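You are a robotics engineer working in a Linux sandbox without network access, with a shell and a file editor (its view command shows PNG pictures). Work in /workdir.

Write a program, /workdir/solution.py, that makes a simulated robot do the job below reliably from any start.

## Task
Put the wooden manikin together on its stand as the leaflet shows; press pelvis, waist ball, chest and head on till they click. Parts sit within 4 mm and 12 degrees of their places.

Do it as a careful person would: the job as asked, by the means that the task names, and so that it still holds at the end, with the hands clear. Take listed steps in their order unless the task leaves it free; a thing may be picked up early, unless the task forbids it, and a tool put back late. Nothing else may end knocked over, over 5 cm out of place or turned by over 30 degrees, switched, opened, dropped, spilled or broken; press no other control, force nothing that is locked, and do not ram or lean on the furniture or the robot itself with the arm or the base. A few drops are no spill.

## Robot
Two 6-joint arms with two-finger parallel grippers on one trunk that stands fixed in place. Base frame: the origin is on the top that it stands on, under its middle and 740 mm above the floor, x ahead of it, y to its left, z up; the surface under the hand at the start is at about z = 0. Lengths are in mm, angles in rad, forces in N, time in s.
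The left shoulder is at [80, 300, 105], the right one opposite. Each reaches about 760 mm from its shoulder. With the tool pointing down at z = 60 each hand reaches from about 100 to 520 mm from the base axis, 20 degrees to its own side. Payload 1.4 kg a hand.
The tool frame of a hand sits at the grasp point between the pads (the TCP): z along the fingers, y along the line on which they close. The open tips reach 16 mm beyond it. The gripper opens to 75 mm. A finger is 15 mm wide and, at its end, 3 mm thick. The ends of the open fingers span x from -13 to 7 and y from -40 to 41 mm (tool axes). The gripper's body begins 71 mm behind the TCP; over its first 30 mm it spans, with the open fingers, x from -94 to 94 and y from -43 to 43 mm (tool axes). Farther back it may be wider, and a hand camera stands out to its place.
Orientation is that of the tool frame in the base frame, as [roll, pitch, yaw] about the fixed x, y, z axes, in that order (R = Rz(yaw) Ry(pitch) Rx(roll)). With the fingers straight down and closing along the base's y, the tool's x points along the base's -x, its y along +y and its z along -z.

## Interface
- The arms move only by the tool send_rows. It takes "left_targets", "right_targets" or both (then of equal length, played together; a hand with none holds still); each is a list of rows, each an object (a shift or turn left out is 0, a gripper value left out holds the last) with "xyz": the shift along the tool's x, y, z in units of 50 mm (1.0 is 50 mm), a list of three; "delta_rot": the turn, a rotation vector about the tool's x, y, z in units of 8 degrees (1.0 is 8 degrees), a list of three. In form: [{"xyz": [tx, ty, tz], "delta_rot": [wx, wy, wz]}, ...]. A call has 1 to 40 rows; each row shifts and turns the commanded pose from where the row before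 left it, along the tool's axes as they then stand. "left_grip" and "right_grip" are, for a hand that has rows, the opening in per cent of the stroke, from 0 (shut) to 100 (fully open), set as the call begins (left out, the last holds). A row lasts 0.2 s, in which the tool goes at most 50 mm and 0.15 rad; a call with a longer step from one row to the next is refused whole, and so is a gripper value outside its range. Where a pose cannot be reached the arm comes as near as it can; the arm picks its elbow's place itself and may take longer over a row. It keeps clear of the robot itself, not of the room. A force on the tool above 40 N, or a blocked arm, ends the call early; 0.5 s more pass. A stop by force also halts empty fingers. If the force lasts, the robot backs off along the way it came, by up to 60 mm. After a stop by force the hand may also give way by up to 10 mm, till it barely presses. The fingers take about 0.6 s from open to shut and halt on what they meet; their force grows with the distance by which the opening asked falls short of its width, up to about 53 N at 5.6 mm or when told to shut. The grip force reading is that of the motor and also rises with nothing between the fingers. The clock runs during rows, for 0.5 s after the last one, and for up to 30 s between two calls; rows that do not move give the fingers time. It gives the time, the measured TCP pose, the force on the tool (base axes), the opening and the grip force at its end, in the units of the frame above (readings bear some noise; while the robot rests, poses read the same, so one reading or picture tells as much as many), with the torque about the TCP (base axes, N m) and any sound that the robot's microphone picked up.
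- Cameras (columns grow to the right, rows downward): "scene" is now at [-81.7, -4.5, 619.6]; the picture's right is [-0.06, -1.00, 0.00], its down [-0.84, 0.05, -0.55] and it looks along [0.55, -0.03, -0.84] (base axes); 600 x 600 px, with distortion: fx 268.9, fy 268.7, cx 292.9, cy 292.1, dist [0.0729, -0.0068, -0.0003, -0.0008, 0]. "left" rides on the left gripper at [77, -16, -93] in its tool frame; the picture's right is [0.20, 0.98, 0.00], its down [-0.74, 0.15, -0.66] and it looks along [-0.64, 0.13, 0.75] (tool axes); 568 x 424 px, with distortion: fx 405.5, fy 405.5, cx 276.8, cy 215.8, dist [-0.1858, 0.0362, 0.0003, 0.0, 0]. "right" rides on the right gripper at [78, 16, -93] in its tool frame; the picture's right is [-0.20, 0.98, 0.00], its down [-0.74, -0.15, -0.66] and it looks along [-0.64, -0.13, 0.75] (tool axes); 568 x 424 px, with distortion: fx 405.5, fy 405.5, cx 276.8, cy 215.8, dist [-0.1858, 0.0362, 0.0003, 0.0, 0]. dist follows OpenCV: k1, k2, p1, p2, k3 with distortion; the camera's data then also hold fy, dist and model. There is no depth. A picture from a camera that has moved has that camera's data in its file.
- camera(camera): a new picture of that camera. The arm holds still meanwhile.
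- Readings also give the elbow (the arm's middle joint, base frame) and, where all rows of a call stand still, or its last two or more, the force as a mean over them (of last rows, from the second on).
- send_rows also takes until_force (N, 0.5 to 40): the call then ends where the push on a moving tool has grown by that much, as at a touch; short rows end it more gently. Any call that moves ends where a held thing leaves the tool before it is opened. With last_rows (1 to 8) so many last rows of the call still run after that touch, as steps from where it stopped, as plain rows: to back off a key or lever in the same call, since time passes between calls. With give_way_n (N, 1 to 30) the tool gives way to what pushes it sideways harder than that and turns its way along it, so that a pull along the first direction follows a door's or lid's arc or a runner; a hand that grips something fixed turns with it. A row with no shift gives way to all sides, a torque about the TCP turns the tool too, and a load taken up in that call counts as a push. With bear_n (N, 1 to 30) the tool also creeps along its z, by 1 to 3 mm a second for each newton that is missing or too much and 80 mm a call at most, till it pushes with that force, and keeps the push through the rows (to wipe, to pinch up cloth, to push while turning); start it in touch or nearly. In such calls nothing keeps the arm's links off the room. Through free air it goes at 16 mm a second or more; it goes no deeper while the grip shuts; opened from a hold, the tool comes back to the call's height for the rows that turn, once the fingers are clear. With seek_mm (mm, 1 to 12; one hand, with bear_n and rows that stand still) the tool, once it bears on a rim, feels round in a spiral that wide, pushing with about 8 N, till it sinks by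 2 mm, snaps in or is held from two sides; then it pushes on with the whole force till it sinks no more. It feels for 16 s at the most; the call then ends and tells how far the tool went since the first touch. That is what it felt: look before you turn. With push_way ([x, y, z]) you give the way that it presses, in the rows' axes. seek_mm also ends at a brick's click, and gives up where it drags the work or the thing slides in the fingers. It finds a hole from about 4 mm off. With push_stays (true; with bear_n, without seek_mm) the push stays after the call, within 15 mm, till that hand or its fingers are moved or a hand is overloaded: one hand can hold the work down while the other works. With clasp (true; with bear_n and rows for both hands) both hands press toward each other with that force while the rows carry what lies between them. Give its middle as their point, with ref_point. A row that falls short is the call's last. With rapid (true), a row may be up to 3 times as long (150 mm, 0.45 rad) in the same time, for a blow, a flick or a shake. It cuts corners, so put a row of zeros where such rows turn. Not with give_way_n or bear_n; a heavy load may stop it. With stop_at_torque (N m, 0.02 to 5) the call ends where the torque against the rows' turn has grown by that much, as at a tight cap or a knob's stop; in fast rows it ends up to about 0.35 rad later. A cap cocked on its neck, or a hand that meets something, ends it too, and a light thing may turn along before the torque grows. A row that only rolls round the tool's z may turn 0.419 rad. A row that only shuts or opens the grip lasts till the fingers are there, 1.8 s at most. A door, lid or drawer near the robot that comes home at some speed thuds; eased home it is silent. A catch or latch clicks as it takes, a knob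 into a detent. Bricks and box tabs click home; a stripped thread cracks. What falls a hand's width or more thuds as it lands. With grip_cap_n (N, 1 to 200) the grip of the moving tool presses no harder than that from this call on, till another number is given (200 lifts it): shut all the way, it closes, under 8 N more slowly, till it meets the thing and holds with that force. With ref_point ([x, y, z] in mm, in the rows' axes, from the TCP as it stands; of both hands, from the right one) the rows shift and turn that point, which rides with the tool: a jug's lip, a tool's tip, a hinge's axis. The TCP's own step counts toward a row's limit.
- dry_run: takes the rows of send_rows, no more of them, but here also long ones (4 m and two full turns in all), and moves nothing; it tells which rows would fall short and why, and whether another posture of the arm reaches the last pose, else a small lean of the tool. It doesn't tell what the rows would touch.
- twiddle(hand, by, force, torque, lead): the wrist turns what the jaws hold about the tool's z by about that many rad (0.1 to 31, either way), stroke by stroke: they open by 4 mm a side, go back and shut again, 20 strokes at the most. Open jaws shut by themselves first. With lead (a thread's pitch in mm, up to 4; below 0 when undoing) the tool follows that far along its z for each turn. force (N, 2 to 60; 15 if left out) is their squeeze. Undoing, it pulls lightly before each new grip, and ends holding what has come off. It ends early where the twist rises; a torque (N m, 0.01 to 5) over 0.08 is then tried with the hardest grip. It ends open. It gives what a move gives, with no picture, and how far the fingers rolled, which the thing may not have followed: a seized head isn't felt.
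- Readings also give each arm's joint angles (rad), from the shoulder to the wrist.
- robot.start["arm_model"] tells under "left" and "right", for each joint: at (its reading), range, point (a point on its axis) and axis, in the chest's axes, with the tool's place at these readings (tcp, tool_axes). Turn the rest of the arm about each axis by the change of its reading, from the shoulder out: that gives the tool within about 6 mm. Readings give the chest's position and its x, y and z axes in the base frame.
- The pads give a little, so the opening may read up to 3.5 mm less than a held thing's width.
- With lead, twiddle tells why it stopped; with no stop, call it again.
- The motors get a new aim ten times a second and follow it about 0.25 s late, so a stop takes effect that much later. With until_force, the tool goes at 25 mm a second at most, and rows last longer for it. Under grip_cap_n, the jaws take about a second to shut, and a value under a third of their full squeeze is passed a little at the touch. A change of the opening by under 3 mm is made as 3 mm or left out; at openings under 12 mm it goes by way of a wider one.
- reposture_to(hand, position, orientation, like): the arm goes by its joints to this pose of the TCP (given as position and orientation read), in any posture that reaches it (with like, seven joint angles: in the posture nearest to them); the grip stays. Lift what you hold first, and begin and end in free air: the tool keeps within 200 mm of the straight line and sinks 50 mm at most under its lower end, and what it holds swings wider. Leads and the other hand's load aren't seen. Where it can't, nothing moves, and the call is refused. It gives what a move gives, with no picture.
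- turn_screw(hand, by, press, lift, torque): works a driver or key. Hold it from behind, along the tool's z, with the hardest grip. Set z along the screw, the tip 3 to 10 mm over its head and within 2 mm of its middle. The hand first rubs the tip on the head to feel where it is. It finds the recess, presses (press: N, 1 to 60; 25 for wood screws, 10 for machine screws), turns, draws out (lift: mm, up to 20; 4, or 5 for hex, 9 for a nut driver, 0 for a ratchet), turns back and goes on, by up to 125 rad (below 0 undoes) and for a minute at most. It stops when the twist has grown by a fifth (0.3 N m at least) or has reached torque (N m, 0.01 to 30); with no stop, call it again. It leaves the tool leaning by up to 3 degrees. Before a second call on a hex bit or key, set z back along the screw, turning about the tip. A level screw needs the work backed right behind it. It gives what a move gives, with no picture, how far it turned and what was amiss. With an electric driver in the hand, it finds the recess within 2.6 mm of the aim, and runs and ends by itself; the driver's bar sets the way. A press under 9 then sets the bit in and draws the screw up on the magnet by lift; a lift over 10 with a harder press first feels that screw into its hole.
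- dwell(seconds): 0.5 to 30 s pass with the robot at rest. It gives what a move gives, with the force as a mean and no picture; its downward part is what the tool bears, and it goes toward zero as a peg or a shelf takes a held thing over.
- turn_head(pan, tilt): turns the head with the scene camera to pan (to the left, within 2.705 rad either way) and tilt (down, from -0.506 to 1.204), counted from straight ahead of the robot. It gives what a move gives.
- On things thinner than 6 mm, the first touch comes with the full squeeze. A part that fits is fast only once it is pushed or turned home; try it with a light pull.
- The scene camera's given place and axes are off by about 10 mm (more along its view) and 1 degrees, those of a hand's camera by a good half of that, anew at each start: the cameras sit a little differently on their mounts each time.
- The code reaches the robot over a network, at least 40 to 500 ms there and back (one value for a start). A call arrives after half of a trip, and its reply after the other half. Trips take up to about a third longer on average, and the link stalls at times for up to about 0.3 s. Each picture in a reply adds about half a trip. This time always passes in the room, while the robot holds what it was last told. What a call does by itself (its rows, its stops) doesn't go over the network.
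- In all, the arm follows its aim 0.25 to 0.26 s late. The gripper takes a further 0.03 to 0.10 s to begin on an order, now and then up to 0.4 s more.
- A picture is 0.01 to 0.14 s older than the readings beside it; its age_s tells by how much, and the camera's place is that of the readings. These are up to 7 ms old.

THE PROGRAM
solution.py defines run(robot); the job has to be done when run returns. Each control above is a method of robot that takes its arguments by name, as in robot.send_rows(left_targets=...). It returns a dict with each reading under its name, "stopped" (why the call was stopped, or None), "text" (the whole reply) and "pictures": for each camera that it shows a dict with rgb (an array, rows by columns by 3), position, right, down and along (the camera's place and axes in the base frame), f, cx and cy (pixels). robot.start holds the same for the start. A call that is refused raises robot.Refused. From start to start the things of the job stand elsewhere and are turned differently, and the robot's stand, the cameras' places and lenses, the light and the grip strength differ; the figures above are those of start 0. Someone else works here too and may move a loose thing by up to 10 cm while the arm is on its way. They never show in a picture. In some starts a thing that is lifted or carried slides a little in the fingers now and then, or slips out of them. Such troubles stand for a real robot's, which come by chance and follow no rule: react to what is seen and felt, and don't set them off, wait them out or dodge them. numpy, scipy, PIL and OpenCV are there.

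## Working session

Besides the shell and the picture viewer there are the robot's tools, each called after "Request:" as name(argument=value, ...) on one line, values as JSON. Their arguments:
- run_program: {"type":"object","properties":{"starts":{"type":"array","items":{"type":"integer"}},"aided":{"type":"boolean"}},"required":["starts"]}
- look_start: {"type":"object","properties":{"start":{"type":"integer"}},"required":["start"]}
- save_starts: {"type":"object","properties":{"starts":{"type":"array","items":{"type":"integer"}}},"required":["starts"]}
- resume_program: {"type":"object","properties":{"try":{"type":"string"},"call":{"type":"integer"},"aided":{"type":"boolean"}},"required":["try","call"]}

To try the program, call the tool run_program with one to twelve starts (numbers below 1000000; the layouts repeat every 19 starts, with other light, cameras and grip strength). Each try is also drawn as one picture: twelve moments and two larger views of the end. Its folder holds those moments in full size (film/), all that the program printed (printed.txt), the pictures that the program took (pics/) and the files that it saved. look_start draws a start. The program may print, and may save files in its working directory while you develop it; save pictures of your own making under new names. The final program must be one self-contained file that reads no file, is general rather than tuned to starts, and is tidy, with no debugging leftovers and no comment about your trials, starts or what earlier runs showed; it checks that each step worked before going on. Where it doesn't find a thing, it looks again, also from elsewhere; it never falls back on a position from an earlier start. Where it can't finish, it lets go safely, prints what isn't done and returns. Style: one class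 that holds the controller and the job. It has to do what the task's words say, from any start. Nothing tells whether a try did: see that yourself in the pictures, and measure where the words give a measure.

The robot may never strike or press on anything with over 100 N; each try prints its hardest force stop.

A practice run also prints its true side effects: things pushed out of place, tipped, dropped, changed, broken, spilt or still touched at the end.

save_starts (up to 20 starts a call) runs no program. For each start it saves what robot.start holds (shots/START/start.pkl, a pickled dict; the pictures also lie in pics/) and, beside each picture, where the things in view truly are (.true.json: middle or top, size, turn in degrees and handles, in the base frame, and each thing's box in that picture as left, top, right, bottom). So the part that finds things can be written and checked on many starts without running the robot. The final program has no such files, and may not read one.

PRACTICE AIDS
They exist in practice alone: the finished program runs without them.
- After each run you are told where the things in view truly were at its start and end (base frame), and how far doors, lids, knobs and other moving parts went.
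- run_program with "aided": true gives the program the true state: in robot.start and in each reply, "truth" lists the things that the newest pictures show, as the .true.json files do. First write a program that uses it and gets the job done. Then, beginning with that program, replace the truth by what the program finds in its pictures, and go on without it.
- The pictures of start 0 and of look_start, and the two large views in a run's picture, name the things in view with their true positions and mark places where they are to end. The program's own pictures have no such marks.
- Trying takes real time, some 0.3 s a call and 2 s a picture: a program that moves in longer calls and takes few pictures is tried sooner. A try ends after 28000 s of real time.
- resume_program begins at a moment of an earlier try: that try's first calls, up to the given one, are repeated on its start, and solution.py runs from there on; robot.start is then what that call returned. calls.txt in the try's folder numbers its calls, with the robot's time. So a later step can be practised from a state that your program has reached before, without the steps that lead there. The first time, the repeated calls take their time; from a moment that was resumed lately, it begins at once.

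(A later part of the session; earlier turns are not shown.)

```bash
cd /workdir/dev; cat src/70_planning.py src/80_handling.py src/90_job.py
```

```text
    # ------------------------------------------------------------ planning

    def seat_pose(self, seat):
        """Where a part belongs, going by the things that it rests on."""
        below = [under.part for under in seat.under]
        tops = np.array([carry(thing.pose, (0, seat.offset, thing.kind.height)) for thing in below])
        place, heading = tops.mean(0), heading_of(below[0].pose if seat.offset else self.stand.pose)
        if seat.kind is PELVIS:
            place[:2] = carry(self.stand.pose, UP * ROD_TOP)[:2]
            heading = np.arctan2(tops[1, 0] - tops[0, 0], tops[0, 1] - tops[1, 1])
        return make_pose(about(2, heading + np.pi * (seat.kind is ARM and seat.offset < 0)), place)

    def pose_costs(self, hand, tools, gaps, balls=None):
        """What it costs to take or leave something at each of some tool poses; infinite where that cannot be done.

        Without balls only the table and the arm's reach are minded.
        """
        costs = np.full(len(tools), np.inf)
        keep = np.nonzero(tools[:, 2, 2] < 0.35)[0]
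        keep = keep[joint_room(solve_joints(hand, tools[keep])) > 0]
        keep = keep[self.headroom(hand, tools[keep], gaps[keep]) > 0.5]
        if not len(keep):
            return costs
        stages = [tools[keep] @ shift(UP * -STANDOFF * share) for share in (0, 0.4, 1)] + [shift(UP * LIFT) @ tools[keep]]
        joints = np.array([self.joints_for(hand, stage) for stage in stages]).reshape(4, -1, 6)
        ease, room = joint_room(joints).min(0), np.full(len(keep), AMPLE_ROOM)
        for stage in joints if balls is not None else ():
            alive = (ease > 0.06) & (room > 1.5)
            if alive.any():
                room[alive] = np.minimum(room[alive], self.clearance(hand, stage[alive], gaps[keep][alive], balls))
        costs[keep] = np.where((ease > 0.06) & (room > 1.5), 1.5 * (1 - ease / 0.35).clip(0) ** 2
                               + 3 * (1 - room / 9).clip(0) ** 2, np.inf)
        return costs

    def grasp_costs(self, hand, kind, pose, placing, wanted=True, balls=None, grasps=None):
        """The cost of each grasp with a part at a pose, for each of the part's spins."""
        grasps = grasps or kind.grasps
        costs = np.full((len(grasps.poses), len(kind.spins)), np.inf)
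        i, j = np.nonzero(np.broadcast_to(wanted, costs.shape[::-1]).T)
        tools = (pose @ kind.spins)[j] @ grasps.poses[i]
        gaps = np.clip(grasps.widths[i] + (PLACE_SPARE if placing else PICK_SPARE), LEAST_GAP, OPEN_GAP)
        costs[i, j] = self.pose_costs(hand, tools, gaps, balls)
        if placing:
            pixels = project(self.mount(hand), (inverse(tools) @ pose)[:, :3, 3])[0]
            steepness = unit((pose - tools @ self.mount(hand))[:, :3, 3])[:, 2]
            costs[i, j] += 5 * steepness ** 2 + (np.abs(pixels - CENTRE) > 0.7 * CENTRE).any(1)
        else:
            costs[i, j] += 0.6 * (1 + tools[:, 2, 2])
        return costs

    def plan_move(self, thing, goals, placing, extras=0.0):
        """The cheapest way to take a thing to one of some poses in one grasp, or None. Goals may cost extra."""
        kind, balls = thing.kind, self.obstacles(thing)
        extras, offers, best = np.broadcast_to(extras, len(goals)), [], Record(cost=np.inf)
        taking = {hand: self.grasp_costs(hand, kind, thing.pose, False) for hand in HANDS}
        checked = {hand: np.zeros(len(kind.grasps.poses), bool) for hand in HANDS}
        for hand, (goal, extra) in product(HANDS, zip(goals, extras)):
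            fixed = taking[hand].min(1) - kind.grasps.worth + extra
            rough = fixed + self.grasp_costs(hand, kind, goal, placing, np.isfinite(fixed)).min(1)
            order = rough.argsort()[:np.isfinite(rough).sum()]
            size = 300 // len(kind.spins)
            offers += [(rough[order[k]], hand, goal, extra, order[k:k + size]) for k in range(0, len(order), size)]
        for least, hand, goal, extra, numbers in sorted(offers, key=lambda offer: offer[0]):
            if least > best.cost - 0.3:
                break
            wanted = np.isin(np.arange(len(checked[hand])), numbers) & np.isfinite(taking[hand]).any(1)
            leaving = self.grasp_costs(hand, kind, goal, placing, wanted, balls).min(1)
            new = np.isfinite(leaving) & ~checked[hand]
            taking[hand][new] = self.grasp_costs(hand, kind, thing.pose, False, new, balls)[new]
            checked[hand] |= new
            total = taking[hand].min(1) + leaving - kind.grasps.worth + extra
            k = total.argmin()
            if total[k] < best.cost:
                best = Record(cost=total[k], hand=hand, thing=thing, placing=placing, width=kind.grasps.widths[k],
                              goal=goal,  #D
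                              grasp=kind.spins[taking[hand][k].argmin()] @ kind.grasps.poses[k])
        return best if np.isfinite(best.cost) else None

    def free_spots(self, thing):
        """Places on the table with room round them, before the stand and to either side of it."""
        places = np.mgrid[130:430:10, -270:230:10].reshape(2, -1).T
        balls = self.obstacles(thing)
        balls = balls[balls[:, 2] < 120]
        distance, nearest = cKDTree(balls[:, :2]).query(places)
        on_edge = np.abs((np.abs(places - self.board) - BOARD_HALF).max(1)) < 45
        room = np.minimum(distance - balls[nearest, 3], 85) - 100 * on_edge
        spots = np.array([places[(room - 0.2 * np.linalg.norm(places - wish, axis=1)).argmax()]
                          for wish in ((190, 0), (300, 140), (300, -170))])
        return np.c_[spots, self.floor(spots)]

    def stopovers(self, thing, goals):
        """Poses in which a part could be put down to be taken anew, and what it costs to go on from each to a goal."""
        kind, balls = thing.kind, self.obstacles(thing)
        leaving = {hand: np.min([self.grasp_costs(hand, kind, goal, True, balls=balls).min(1) for goal in goals], 0)
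                   - kind.grasps.worth for hand in HANDS}
        poses, costs = [], []
        for spot, rest in product(self.free_spots(thing), kind.rests):
            upright = rest[2, 2] > 0.99
            for heading in np.radians(np.arange(0, (360, 180, 1)[(1, 2, 0).index(kind.symmetry)] if upright else 360, 20)):
                pose = resting(kind, about(2, heading) @ rest, spot)
                onward = min((leaving[hand] + self.grasp_costs(hand, kind, pose, False, np.isfinite(leaving[hand]),
                                                               balls if upright else None).min(1)).min() for hand in HANDS)
                poses.append(pose)
                costs.append(min(onward, 9 + 2 * self.chance.random()) + 3 * (not upright) + 2 * (1 - rest[2, 2]))
        return poses, np.array(costs)

    def plan_placing(self, hand, goals, placing, extras=0.0):
        """Which of some poses suits the held part as it lies in the fingers: its number and spun form, or None."""
        arm = self.arms[hand]
        kind, balls = arm.held.kind, self.obstacles()
        grasps = Record(poses=inverse(arm.grasp)[None], widths=np.array([self.gap(hand) + 1.5]))
        costs = np.array([self.grasp_costs(hand, kind, goal, placing, balls=balls, grasps=grasps)[0] for goal in goals])
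        costs += np.reshape(extras, (-1, 1))
        number, spin = np.unravel_index(costs.argmin(), costs.shape)
        log('placing costs',costs.min(1)[:4],costs.min())  #D
        return (number, goals[number] @ kind.spins[spin]) if np.isfinite(costs.min()) else None

    def plan_watching(self, hand, point, working, away):
        """Joint readings, best first, from which a hand's camera sees a point across the other camera's view.

        The other arm is to go through some joint readings.
        """
        heading, dip, roll, distance, nod, shake = self.chance.uniform(
            (0, -0.25, 0, 170, -0.33, -0.25), (2 * np.pi, 1.0, 2 * np.pi, 300, 0.05, 0.25), (40000, 6)).T
        rotations = about(2, heading) @ about(1, np.pi / 2 + dip) @ about(2, roll)
        ways = rotations[..., 2]
        eyes = point - ways * distance[:, None]
        tools = make_pose(rotations @ about(0, nod) @ about(1, shake), eyes) @ inverse(self.mount(hand))
        keep = np.nonzero(joint_room(solve_joints(hand, tools)) > 0.14)[0]
        keep = keep[self.headroom(hand, tools[keep], OPEN_GAP) > 20]
        tools, ways, eyes, joints = tools[keep], ways[keep], eyes[keep], self.joints_for(hand, tools[keep])
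        other = OTHER[hand]
        other_tool = self.links(other, working[0])[-1]
        other_way = unit(point - (other_tool @ self.mount(other))[:3, 3])
        costs = (3 * (ways @ other_way) ** 2 + 3 * (dip[keep] - away) ** 2 + distance[keep] / 120
                 + joint_span(joints, self.joints(hand)) / 1500)
        balls = np.concatenate([self.obstacles(), *(self.arm_cover(other, stage) for stage in working)])
        keep = costs.argsort()[:1500]
        keep = keep[self.clearance(hand, joints[keep], OPEN_GAP, balls) >= AMPLE_ROOM][:50]
        screens = hand_screens(other, other_tool, self.gap(other), PALM)
        screens += [(piece, thing.pose, 2.0, thing) for thing in self.things for piece in thing.kind.pieces
                    if thing.pose is not None and np.linalg.norm((thing.pose[:3, 3] - point)[:2]) > 30
                    and thing is not self.arms[other].held]
        marks = point + np.array(list(product((-10, 10), (-14, 14), (-8, 2, 14))))
        for k in keep:
            costs[k] += 5 * np.any([hidden_by(piece, carry(inverse(pose), eyes[k]), carry(inverse(pose), marks), margin)
                                    for piece, pose, margin, _ in screens + hand_screens(hand, tools[k], OPEN_GAP)], 0).mean()
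        log('watch',len(keep),np.sort(costs[keep])[:3],[(ways[k],np.linalg.norm(eyes[k]-point).round()) for k in keep[costs[keep].argsort()][:1]],other_way)  #D
        return joints[keep[costs[keep].argsort()]]

    # ------------------------------------------------------------ picking

    def pick(self, plan):
        """Looks at a thing from close by, takes it up and sees how it lies in the fingers."""
        hand, thing, arm = plan.hand, plan.thing, self.arms[plan.hand]
        self.grip(hand, OPEN_GAP)
        self.travel(hand, self.joints_for(hand, thing.pose @ plan.grasp @ shift(UP * -STANDOFF)), rest=3)
        view, before = self.shoot(hand), thing.pose
        self.fit([view], [expect(thing, (4, 1.5, 0.04, 0.15))], [14, 14, 8, 5, 3, 2])
        log('close look',thing.kind.name,deviation(thing.pose,before)*[1,1,1,57,57,57],thing.support); self.snap('pre',[view],[thing])  #D
        if thing.support < FOUND:
            thing.pose = None
            raise Setback(f"the {thing.kind.name} is not where it was")
        tool = nearest_spin(thing.kind, thing.pose, before) @ plan.grasp
        self.grip(hand, plan.width + PICK_SPARE)
        self.glide(hand, tool @ shift(UP * -STANDOFF / 2))
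        self.settle(hand, tool, 1.6, step=6)
        self.grip(hand, 0, grip_cap_n=GRIP_FORCE)
        if not -4.5 < self.gap(hand) - plan.width < 3:
            raise Setback(f"the fingers missed the {thing.kind.name}")
        arm.held, arm.grasp, arm.placing = thing, inverse(self.tool(hand)) @ thing.pose, plan.placing
        self.glide(hand, shift(UP * LIFT) @ tool, step=6, rest=2)
        self.look_at_load(hand)

    def look_at_load(self, hand):
        arm = self.arms[hand]
        view = self.shoot(hand)
        before=self.tool(hand) @ arm.grasp  #D
        self.fit([view], [expect(arm.held, (2, 2, 0.08, 0.08), self.tool(hand) @ arm.grasp)], [12, 8, 5, 3, 2])
        log('in hand',deviation(arm.held.pose,before)*[1,1,1,57,57,57],arm.held.support); self.snap('held',[view],[arm.held])  #D
        arm.grasp = inverse(self.tool(hand)) @ arm.held.pose

    # ------------------------------------------------------------ fitting a part

    def observe(self, hand, seat, part, reaches=(6, 4, 2.5, 1.5, 1.5)):
        """Finds a part and what is under its seat in new views from both cameras."""
        arm = self.arms[hand]
        views = [self.shoot(hand), self.shoot(OTHER[hand])]
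        below = [under.part for under in seat.under]
        below += [self.stand] * (self.stand not in below)
        before=[t.pose for t in below]+[self.tool(hand) @ arm.grasp]  #D
        for thing in below:
            expect(thing, (1.5, 0.7, 0.01, 0.01) if thing is self.stand else (1.5, 1.0, 0.03, 0.05))
        expect(part, (2, 2, 0.06, 0.06), self.tool(hand) @ arm.grasp if arm.held else part.pose)
        self.fit(views, [part, *below], reaches, CLOSE_VIEW_SPREAD)
        for t,p in zip([*below,part],before): log('    obs',t.kind.name,deviation(t.pose,p)*[1,1,1,57,57,57],t.support,t.seen)  #D
        log('    views',*[deviation(v.pose,self.expected_camera(v)[0])*[1,1,1,57,57,57] for v in views]); self.snap('obs',views,[part,*below],self.seat_pose(seat)[:3,3]+UP*12)  #D
        if arm.held:
            arm.grasp = inverse(self.tool(hand)) @ part.pose

    def line_up(self, hand, seat):
        """Brings the held part to just over its peg, going by both cameras."""
        arm = self.arms[hand]
        part = arm.held
        self.observe(hand, seat, part, (14, 14, 9, 6, 4, 2.5, 1.5))
        for attempt in range(6):
            goal = shift(UP * (seat.lead + 2.5)) @ nearest_spin(part.kind, self.seat_pose(seat), part.pose)
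            miss = deviation(goal, part.pose)
            log('  miss',miss*[1,1,1,57,57,57])  #D
            if np.linalg.norm(miss * (1, 1, 0.25, 15, 15, 15)) < 0.6 + 0.08 * attempt:
                return
            self.settle(hand, goal @ inverse(arm.grasp), 0.5, step=5)
            self.observe(hand, seat, part)

    def height_over(self, hand, seat):
        return (self.tool(hand) @ self.arms[hand].grasp)[2, 3] - self.seat_pose(seat)[2, 3]

    def sink(self, hand, depth, step=2.5, rest=2):
        """Lowers the command straight down."""
        count = int(abs(depth) / step) + 1
        self.send(hand, [shift(UP * -depth * k / count) @ self.arms[hand].aim for k in range(1, count + 1)], rest)

    def insert(self, hand, seat):
        """Lets the held part down over its peg, lifting it and lining it up anew if it lands on the peg's tip."""
        for _ in range(6):
            self.line_up(hand, seat)
            self.sink(hand, 10)
            log('  height',self.height_over(hand, seat))  #D
            if self.height_over(hand, seat) < seat.lead - 2.5:
                self.sink(hand, self.height_over(hand, seat) + 1.5)
                log('  height',self.height_over(hand, seat))  #D
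                return
            self.observe(hand, seat, self.arms[hand].held)  #D
            self.sink(hand, -12)
        raise Setback(f"the {seat.name} does not go on")

    def press(self, hand, seat):
        for _ in range(9):
            self.sink(hand, 5, rest=2)
            log('  press',self.height_over(hand, seat),self.reading.keys()-self.robot.start.keys())  #D
            if "click" in self.reading["text"] or self.reading[hand + "_force"][2] > PRESS_FORCE:
                break

    def let_go(self, hand):
        """Takes the push off, opens the fingers and draws the hand back."""
        arm = self.arms[hand]
        tool, arm.trim = self.tool(hand), np.zeros(6)
        self.glide(hand, shift(-UP) @ tool, step=6)
        self.grip(hand, max(self.gap(hand) + 1.5 + PLACE_SPARE, LEAST_GAP))
        arm.held.pose, arm.held = self.tool(hand) @ arm.grasp, None
        self.glide(hand, tool @ shift(UP * -STANDOFF), step=7, rest=2)

    def put_down(self, hand, pose):
        """Sets the held part down on the table and looks how it has come to rest."""
        arm = self.arms[hand]
        part, tool = arm.held, pose @ inverse(arm.grasp)
        self.travel(hand, self.joints_for(hand, shift(UP * LIFT) @ tool), rest=2)
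        self.look_at_load(hand)
        tool = pose @ inverse(arm.grasp)
        self.settle(hand, shift(UP * 5) @ tool, 1.5, step=6)
        self.sink(hand, 9)
        self.let_go(hand)
        part.stopovers += 1
        view = self.shoot(hand)
        self.fit([view], [expect(part, (3, 1.5, 0.04, 0.1), pose)], [12, 8, 5, 3, 2])
        log('put down',deviation(part.pose,pose)*[1,1,1,57,57,57],part.support); self.snap('put',[view],[part])  #D

    def fit_part(self, hand, seat, goal):
        """Puts the held part on its seat."""
        arm = self.arms[hand]
        part = arm.held
        tool = goal @ inverse(arm.grasp)
        stages = self.joints_for(hand, np.array([shift(UP * (seat.lead + 13)) @ tool, tool, tool @ shift(UP * -STANDOFF)]))
        self.grip(OTHER[hand], OPEN_GAP)
        posts = self.plan_watching(OTHER[hand], goal[:3, 3] + UP * seat.lead, stages, 0.3 if part.kind is ARM else 0.05)
        self.travel(hand, stages[0])
        self.travel(OTHER[hand], posts[0], rest=3)
        self.insert(hand, seat)
        self.observe(hand, seat, part)
        log('  seated',deviation(part.pose,nearest_spin(part.kind,self.seat_pose(seat),part.pose))*[1,1,1,57,57,57])  #D
        if part.kind.clicks:
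            self.press(hand, seat)
        self.let_go(hand)
        self.observe(hand, seat, part)
        part.pose = nearest_spin(part.kind, part.pose, self.seat_pose(seat))
        log('  left',deviation(part.pose,self.seat_pose(seat))*[1,1,1,57,57,57])  #D
        seat.part = part

    # ------------------------------------------------------------ the job

    def look_round(self):
        """Raises both arms, calibrates them and finds the kit."""
        for hand in HANDS:
            self.follow(hand, [self.joints(hand) - (0, 0.35, 0, 0, 0, 0)])
            self.travel(hand, PARK)
        views = self.survey()
        self.keep_survey(views)  #D
        self.find_kit(views, self.calibrate(views))
        self.find_loose(views, LOOSE_KINDS, (40, -540), (620, 440))
        self.furnish()

    def advance(self):
        """Takes up the part that is next, or fits the one that is held."""
        kind = next(seat.kind for seat in self.seats if not seat.part)
        seats = [seat for seat in self.seats if seat.kind is kind and not seat.part]
        goals = [self.seat_pose(seat) for seat in seats]
        for hand, arm in self.arms.items():
            if arm.held:
                found = arm.placing and self.plan_placing(hand, goals, True)
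                if found:
                    return self.fit_part(hand, seats[found[0]], found[1])
                poses, costs = self.stopovers(arm.held, goals)
                return self.put_down(hand, self.plan_placing(hand, poses, False, costs)[1])
        loose = [thing for thing in self.things if thing.kind is kind and all(seat.part != thing for seat in self.seats)]
        plans = [self.plan_move(thing, goals, True) for thing in loose]
        for thing in loose if min((plan.cost for plan in plans if plan), default=np.inf) > DETOUR_COST + 2 else ():
            poses, costs = self.stopovers(thing, goals)
            plans.append(self.plan_move(thing, poses, False, costs + DETOUR_COST + 3 * thing.stopovers))
        plan = min(filter(None, plans), key=lambda plan: plan.cost)
        log('PLAN',kind.name,plan.hand,plan.cost,plan.thing.pose[:3,3],plan.goal[:3,3],plan.grasp[:3,3],plan.grasp[:3,2])  #D
        self.pick(plan)

    def build(self):
        if not self.stand:  #D
         self.look_round()
        while not all(seat.part for seat in self.seats):
            self.checkpoint()  #D
            self.advance()
```

```bash
cd /workdir/dev; cat src/30_pictures.py src/40_edges.py
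```

```text
# ---------------------------------------------------------------- pictures

# Every picture is redrawn as this camera without distortion would have taken it.
FOCAL, WIDTH, HEIGHT = 420.0, 720, 540
CENTRE = np.array([WIDTH, HEIGHT]) / 2


def straighten(picture):
    """The picture without distortion, and which of its pixels are filled."""
    lens = np.array([[picture["f"], 0, picture["cx"]], [0, picture["fy"], picture["cy"]], [0, 0, 1]])
    ideal = np.array([[FOCAL, 0, CENTRE[0]], [0, FOCAL, CENTRE[1]], [0, 0, 1]])
    across, down = cv2.initUndistortRectifyMap(lens, np.asarray(picture["dist"], float), None, ideal,
                                               (WIDTH, HEIGHT), cv2.CV_32FC1)
    rgb = np.ascontiguousarray(picture["rgb"], np.uint8)
    filled = (across > 2) & (down > 2) & (across < rgb.shape[1] - 3) & (down < rgb.shape[0] - 3)
    return cv2.remap(rgb, across, down, cv2.INTER_CUBIC, borderMode=cv2.BORDER_REPLICATE), filled


def project(camera, points):
    """The pixels and depths of points."""
    local = (points - camera[:3, 3]) @ camera[:3, :3]
    return local[..., :2] / np.maximum(local[..., 2:], 1) * FOCAL + CENTRE, local[..., 2]


def pixel_change(camera, points):
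    """How the pixels of points change as the points shift."""
    local = ((points - camera[..., :3, 3])[:, None] @ camera[..., :3, :3])[:, 0]
    depth = np.maximum(local[:, 2], 20)[:, None, None]
    slope = np.concatenate([np.broadcast_to(np.eye(2), (len(local), 2, 2)), -local[:, :2, None] / depth], 2)
    return FOCAL / depth * slope @ np.swapaxes(camera[..., :3, :3], -1, -2)


def look_up(image, pixels):
    """An image's values at some pixels; zero outside it."""
    pixels = np.clip(pixels, -9, 9999).astype(np.float32)
    flat = pixels.reshape(-1, 2)
    rows = np.resize(flat, (len(flat) // 1000 + 1, 1000, 2))
    values = cv2.remap(image, rows, None, cv2.INTER_LINEAR)
    return values.reshape((-1,) + image.shape[2:])[:len(flat)].reshape(pixels.shape[:-1] + image.shape[2:])


def feature_tracks(views):
    """Spots that several views share, as view numbers, spot numbers and pixels."""
    sift, found = cv2.SIFT_create(nfeatures=2000, contrastThreshold=0.012), []
    for view in views:
        keys, looks = sift.detectAndCompute(cv2.cvtColor(view.rgb, cv2.COLOR_RGB2GRAY), view.filled.astype(np.uint8))
        small = [i for i, key in enumerate(keys) if key.size < 12]
        looks = looks[small] if small else np.zeros((0, 128), np.float32)
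        found.append((np.array([keys[i].pt for i in small]) - 0.25, np.sqrt(looks / (looks.sum(1, keepdims=True) + 1))))
    starts = np.cumsum([0] + [len(pixels) for pixels, _ in found])
    pairs = [np.zeros((2, 0), int)]
    for i, j in combinations(range(len(views)), 2):
        if views[i].pose[:3, 2] @ views[j].pose[:3, 2] < 0.6 or min(len(found[i][0]), len(found[j][0])) < 20:
            continue
        likeness = found[i][1] @ found[j][1].T
        best, (second, first) = likeness.argmax(1), np.partition(likeness, -2, axis=1)[:, -2:].T
        mutual = likeness.argmax(0)[best] == np.arange(len(best))
        on_fingers = np.abs(found[i][0] - found[j][0][best]).max(1) < 3
        mine = np.nonzero((1 - first < 0.5 * (1 - second)) & mutual & ~on_fingers)[0]
        if len(mine) < 15:
            continue
        agreed = cv2.findEssentialMat(found[i][0][mine], found[j][0][best[mine]], FOCAL, tuple(CENTRE),
                                      cv2.RANSAC, 0.999, 1.0)[1]
        if agreed is not None and np.count_nonzero(agreed) >= 15:
            mine = mine[agreed.ravel() > 0]
            pairs.append(np.array([starts[i] + mine, starts[j] + best[mine]]))
    pairs = np.concatenate(pairs, axis=1)
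    graph = sparse.coo_matrix((np.ones(pairs.shape[1]), tuple(pairs)), shape=(starts[-1],) * 2)
    spot = connected_components(graph, directed=False)[1]
    seen_in = np.repeat(np.arange(len(views)), np.diff(starts))
    count = np.bincount(spot)
    once_each = np.bincount(np.unique(np.c_[spot, seen_in], axis=0)[:, 0]) == count
    keep = ((count >= 3) & once_each)[spot]
    pixels = np.concatenate([pixels.reshape(-1, 2) for pixels, _ in found])
    return Record(view=seen_in[keep], spot=np.unique(spot[keep], return_inverse=True)[1], pixels=pixels[keep])


def triangulate(cameras, tracks):
    rays = unit((cameras[tracks.view, :3, :3] @ np.c_[(tracks.pixels - CENTRE) / FOCAL,
                                                      np.ones(len(tracks.view))][..., None])[..., 0])
    across = np.eye(3) - rays[:, :, None] * rays[:, None, :]
    count = tracks.spot.max() + 1
    left, right = np.zeros((count, 3, 3)), np.zeros((count, 3, 1))
    np.add.at(left, tracks.spot, across)
    np.add.at(right, tracks.spot, across @ cameras[tracks.view, :3, 3:])
    return np.linalg.solve(left + 1e-6 * np.eye(3), right)[..., 0]


def track_equations(cameras, tracks, tolerance):
    """The normal equations that shared spots give for nudges of the cameras, and the spots' median miss."""
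    camera, places = cameras[tracks.view], triangulate(cameras, tracks)
    for _ in range(3):
        lever = places[tracks.spot] - camera[:, :3, 3]
        local = (lever[:, None] @ camera[:, :3, :3])[:, 0]
        miss = local[:, :2] / np.maximum(local[:, 2:], 20) * FOCAL + CENTRE - tracks.pixels
        weight = (local[:, 2] > 50) / np.sqrt(1 + (miss ** 2).sum(1) / tolerance ** 2) / max(0.4, tolerance / 3)
        by_place = pixel_change(camera, places[tracks.spot]) * weight[:, None, None]
        weighed = (miss * weight[:, None])[..., None]
        firmness, pull = np.zeros((len(places), 3, 3)), np.zeros((len(places), 3, 1))
        np.add.at(firmness, tracks.spot, by_place.transpose(0, 2, 1) @ by_place)
        np.add.at(pull, tracks.spot, by_place.transpose(0, 2, 1) @ weighed)
        looseness = np.linalg.inv(firmness + 1e-6 * np.eye(3))
        places = places - (looseness @ pull)[..., 0]
    rows = np.arange(len(miss) + 1)
    by_camera = sparse.bsr_matrix((np.concatenate([-by_place, by_place @ cross_matrix(lever)], 2), tracks.view, rows),
                                  shape=(2 * len(miss), 6 * len(cameras))).tocsr()
    shared = by_camera.T @ sparse.bsr_matrix((by_place, tracks.spot, rows), shape=(2 * len(miss), 3 * len(places)))
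    eased = shared @ sparse.bsr_matrix((looseness, np.arange(len(places)), np.arange(len(places) + 1)))
    return ((by_camera.T @ by_camera - eased @ shared.T).toarray(), by_camera.T @ weighed.ravel() - eased @ pull.ravel(),
            np.median(np.linalg.norm(miss, axis=1)))


# ---------------------------------------------------------------- outlines

EDGE_SPACING = 4.0
TONE_MIX = np.array([[0.3, 0.5, 0.2], [1.3, -1.3, 0], [0.55, 0.55, -1.1]], np.float32)


def outline(camera, piece, spacing=EDGE_SPACING):
    """Points on a solid's outline and its outward normals in the picture. The camera is in the solid's frame."""
    pixels, depth = project(camera, piece.points)
    if depth.min() < 15 or (pixels.max(0) < 0).any() or (pixels.min(0) > (WIDTH, HEIGHT)).any():
        return np.zeros((0, 3)), np.zeros((0, 2))
    ring = cv2.convexHull(pixels.astype(np.float32), returnPoints=False)[:, 0]
    following = np.roll(ring, -1)
    sides = pixels[following] - pixels[ring]
    lengths = np.linalg.norm(sides, axis=1)
    ends = np.cumsum(lengths)
    places = np.arange(spacing / 2, ends[-1], spacing)
    k = np.searchsorted(ends, places)
    share = ((ends[k] - places) / lengths[k])[:, None]
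    points = piece.points[ring[k]] * share + piece.points[following[k]] * (1 - share)
    return points, sides[k, ::-1] * (1, -1) / lengths[k, None]


def hidden_by(piece, eye, points, margin):
    """Which points a solid, grown by a margin, hides from the eye. All is in the solid's frame."""
    ways = points - eye
    along = np.clip(ways @ (piece.middle - eye) / (ways ** 2).sum(1), 0, 1)
    hidden = np.linalg.norm(eye + along[:, None] * ways - piece.middle, axis=1) < piece.radius + margin
    if hidden.any():
        rates = ways[hidden] @ piece.planes[:, :3].T + 1e-12
        crossing = (margin - piece.planes @ np.r_[eye, 1]) / rates
        hidden[hidden] = np.where(rates < 0, crossing, 0).max(1) < np.where(rates > 0, crossing, 1).min(1).clip(max=1)
    return hidden


def hand_screens(hand, tool, gap, palm=PALM[:1]):
    """A hand as rows of (solid, pose, margin, owner), for what it hides."""
    fingers = [(piece, tool @ np.diag([1, side, 1, 1]) @ shift((0, gap / 2, 0)), 1.2, None)
               for side in (1, -1) for piece in FINGER]
    return fingers + [(piece, tool @ np.diag([1, -SIDE[hand], 1, 1]), 3.0, None) for piece in palm]


def visible_edges(view, thing, screens, spacing=EDGE_SPACING):
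    """The points of a thing's outline that the view shows, in the thing's frame."""
    camera = inverse(thing.pose) @ view.pose
    pieces = thing.kind.pieces
    outlines = [outline(camera, piece, spacing) for piece in pieces]
    points, normals = (np.concatenate(parts) for parts in zip(*outlines))
    piece_of = np.repeat(np.arange(len(pieces)), [len(part) for part, _ in outlines])
    world = carry(thing.pose, points)
    seen = look_up(view.usable, project(view.pose, world)[0]) > 0.99 if len(points) else np.zeros(0, bool)
    if seen.any():
        for k, piece in enumerate(pieces):
            others = seen & (piece_of != k)
            seen[others] = ~hidden_by(piece, camera[:3, 3], points[others], 0.0)
        eye, middle = view.pose[:3, 3], carry(thing.pose, thing.kind.middle)
        along = np.clip((screens.middles - eye) @ (middle - eye) / np.sum((middle - eye) ** 2), 0, 1)
        aside = np.linalg.norm(eye + along[:, None] * (middle - eye) - screens.middles, axis=1)
        for k in np.nonzero(aside < screens.radii + thing.kind.radius)[0]:
            piece, back, margin, owner = screens.rows[k]
            if owner is not thing:
                seen[seen] = ~hidden_by(piece, carry(back, eye), carry(back, world[seen]), margin)
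    points, normals, piece_of = points[seen], normals[seen], piece_of[seen]
    inner = np.zeros(len(points), bool)
    for k, piece in enumerate(pieces):
        if piece.stuff == "wood":
            inner[piece_of != k] |= hidden_by(piece, camera[:3, 3], 2 * points[piece_of != k] - camera[:3, 3], 0.3)
    wooden = thing.kind.wooden[piece_of]
    keep = ~(inner & wooden)
    return Record(points=points[keep], normals=normals[keep], piece=piece_of[keep], wooden=wooden[keep])


def gather_screens(rows):
    return Record(rows=[(piece, inverse(pose), margin, owner) for piece, pose, margin, owner in rows],
                  middles=np.array([carry(pose, piece.middle) for piece, pose, _, _ in rows]),
                  radii=np.array([piece.radius + margin for piece, _, margin, _ in rows]))


def match_edges(view, pixels, normals, wooden, reach):
    """How far along each normal the picture's edge lies, and how sure that is, from 0 to 1."""
    steps = np.arange(-np.ceil(2 * reach) - 4, np.ceil(2 * reach) + 5)
    lines = pixels[:, None] + steps[:, None] * normals[:, None]
    aside = normals[:, None, ::-1] * (1.3, -1.3)
    tones = sum(look_up(view.tones, lines + k * aside) for k in (-1, 0, 1)) / 3
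    slope = np.linalg.norm(tones[:, 2:, :3] - tones[:, :-2, :3], axis=2)
    strength = slope / (tones[:, 1:-1, 0] + 25)
    inside, outside = tones[:, :-6, 3], tones[:, 6:, 3]
    fitting = np.where(wooden[:, None], (0.1 + inside) * (1.1 - 0.7 * outside * (outside > inside - 0.2)), 1.0)
    peak = (slope[:, 2:-2] >= slope[:, 1:-3]) & (slope[:, 2:-2] >= slope[:, 3:-1])
    sureness = peak * fitting * strength[:, 2:-2] ** 2 / (strength[:, 2:-2] ** 2 + 0.13 ** 2)
    best = (sureness * np.exp(-0.5 * (steps[3:-3] / (reach + 0.5)) ** 2)).argmax(1)
    rows = np.arange(len(best))
    before, at, after = (slope[rows, best + k] for k in (1, 2, 3))
    between = 0.5 * (before - after) / np.minimum(before - 2 * at + after, -1e-6)
    return steps[3:-3][best] + np.clip(between, -0.5, 0.5), sureness[rows, best].clip(max=1)


def measure_edges(view, thing, edge, reach):
    """Matches an outline's points. Gives how their misses change with nudges of the thing and of the view."""
    world = carry(thing.pose, edge.points)
    edge.miss, edge.sure = match_edges(view, project(view.pose, world)[0], edge.normals, edge.wooden, reach)
    way = (edge.normals[:, None] @ pixel_change(view.pose, world))[:, 0]
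    return np.c_[way, np.cross(world - thing.pose[:3, 3], way), -way, -np.cross(world - view.pose[:3, 3], way)]


# ---------------------------------------------------------------- colours and volumes

VOXEL = 3.0
# Planes that bound the wood's colour in (log red/green, log green/blue, log brightness).
WOOD_BOUNDS = np.array([[-3, 63, 6, -10.2], [-70, 94, 4.6, -6.1], [40, 18, 1.4, -2.4], [-55, 26, -0.8, 9.6]], np.float32)


def white_of(views):
    """The tint of the palest things that a camera has seen."""
    colours = np.concatenate([view.rgb[::6, ::6][view.filled[::6, ::6]] for view in views]).astype(np.float32) + 1
    colours = colours[colours.max(1) < 245]
    colours = colours[colours.min(1) >= np.percentile(colours.min(1), 88)]
    return np.median(colours / colours.mean(1, keepdims=True), 0)


def soft_step(value):
    return 0.5 + 0.5 * np.tanh(value / 2)


def woodiness(rgb):
    """From 0 to 1, how much each pixel looks like the manikin's wood."""
    red, green, blue = np.moveaxis(np.log(cv2.GaussianBlur(rgb, (0, 0), 1.0) + 4), -1, 0)
    colour = np.dstack([red - green, green - blue, green - 4.7])
    return soft_step(colour @ WOOD_BOUNDS[:, :3].T + WOOD_BOUNDS[:, 3]).prod(2)


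def darkness(view):
    """From 0 to 1, how much each pixel looks like the stand's dark grey."""
    light, red, yellow = np.moveaxis(cv2.GaussianBlur(view.tones[..., :3], (0, 0), 2), -1, 0)
    return soft_step((0.1 - np.hypot(red, yellow.clip(min=0)) / (light + 10)) / 0.02) * soft_step((130 - light) / 10)


def make_grid(xs, ys, zs):
    return np.stack(np.meshgrid(xs, ys, zs, indexing="ij"), -1).astype(np.float32)


def covered_by(camera, placed, grow):
    """The pixels that some (solid, pose) cover, and those within some pixels of them."""
    covered = np.zeros((HEIGHT, WIDTH), np.uint8)
    for piece, pose in placed:
        pixels, depth = project(camera, carry(pose, piece.points))
        if depth.min() > 5:
            cv2.fillConvexPoly(covered, cv2.convexHull(pixels.round().astype(np.int32)), 1)
    return cv2.dilate(covered, np.ones((2 * grow + 1,) * 2))


def mean_in_views(views, maps, masks, grid):
    """For each point, the mean of some maps over the views that show it; zero if fewer than two do."""
    points = grid.reshape(-1, 3)
    sums, alive = np.zeros((len(points), 2), np.float32), np.arange(len(points))
    for view, values, mask in zip(views, maps, masks):
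        if len(alive):
            pixels, depth = project(view.pose.astype(np.float32), points[alive])
            sums[alive] += look_up(cv2.merge([values * mask, mask]), pixels) * (depth > 30)[:, None]
            alive = alive[sums[alive, 1] - 4 * sums[alive, 0] < 2.5]
    return (sums[:, 0] / (sums[:, 1] + 0.3) * (sums[:, 1] > 1.5)).reshape(grid.shape[:-1])


def wood_volume(views, masks, grid):
    return mean_in_views(views, [view.tones[..., 3] for view in views], masks, grid) ** 2


def nearest_views(views, point, count):
    """The nearest views that show a point."""
    shown = [(project(view.pose, point), view) for view in views]
    shown = [(depth, view) for (pixel, depth), view in shown if depth > 30 and look_up(view.open, pixel) > 0.5]
    return [view for _, view in sorted(shown, key=lambda row: row[0])[:count]]
```

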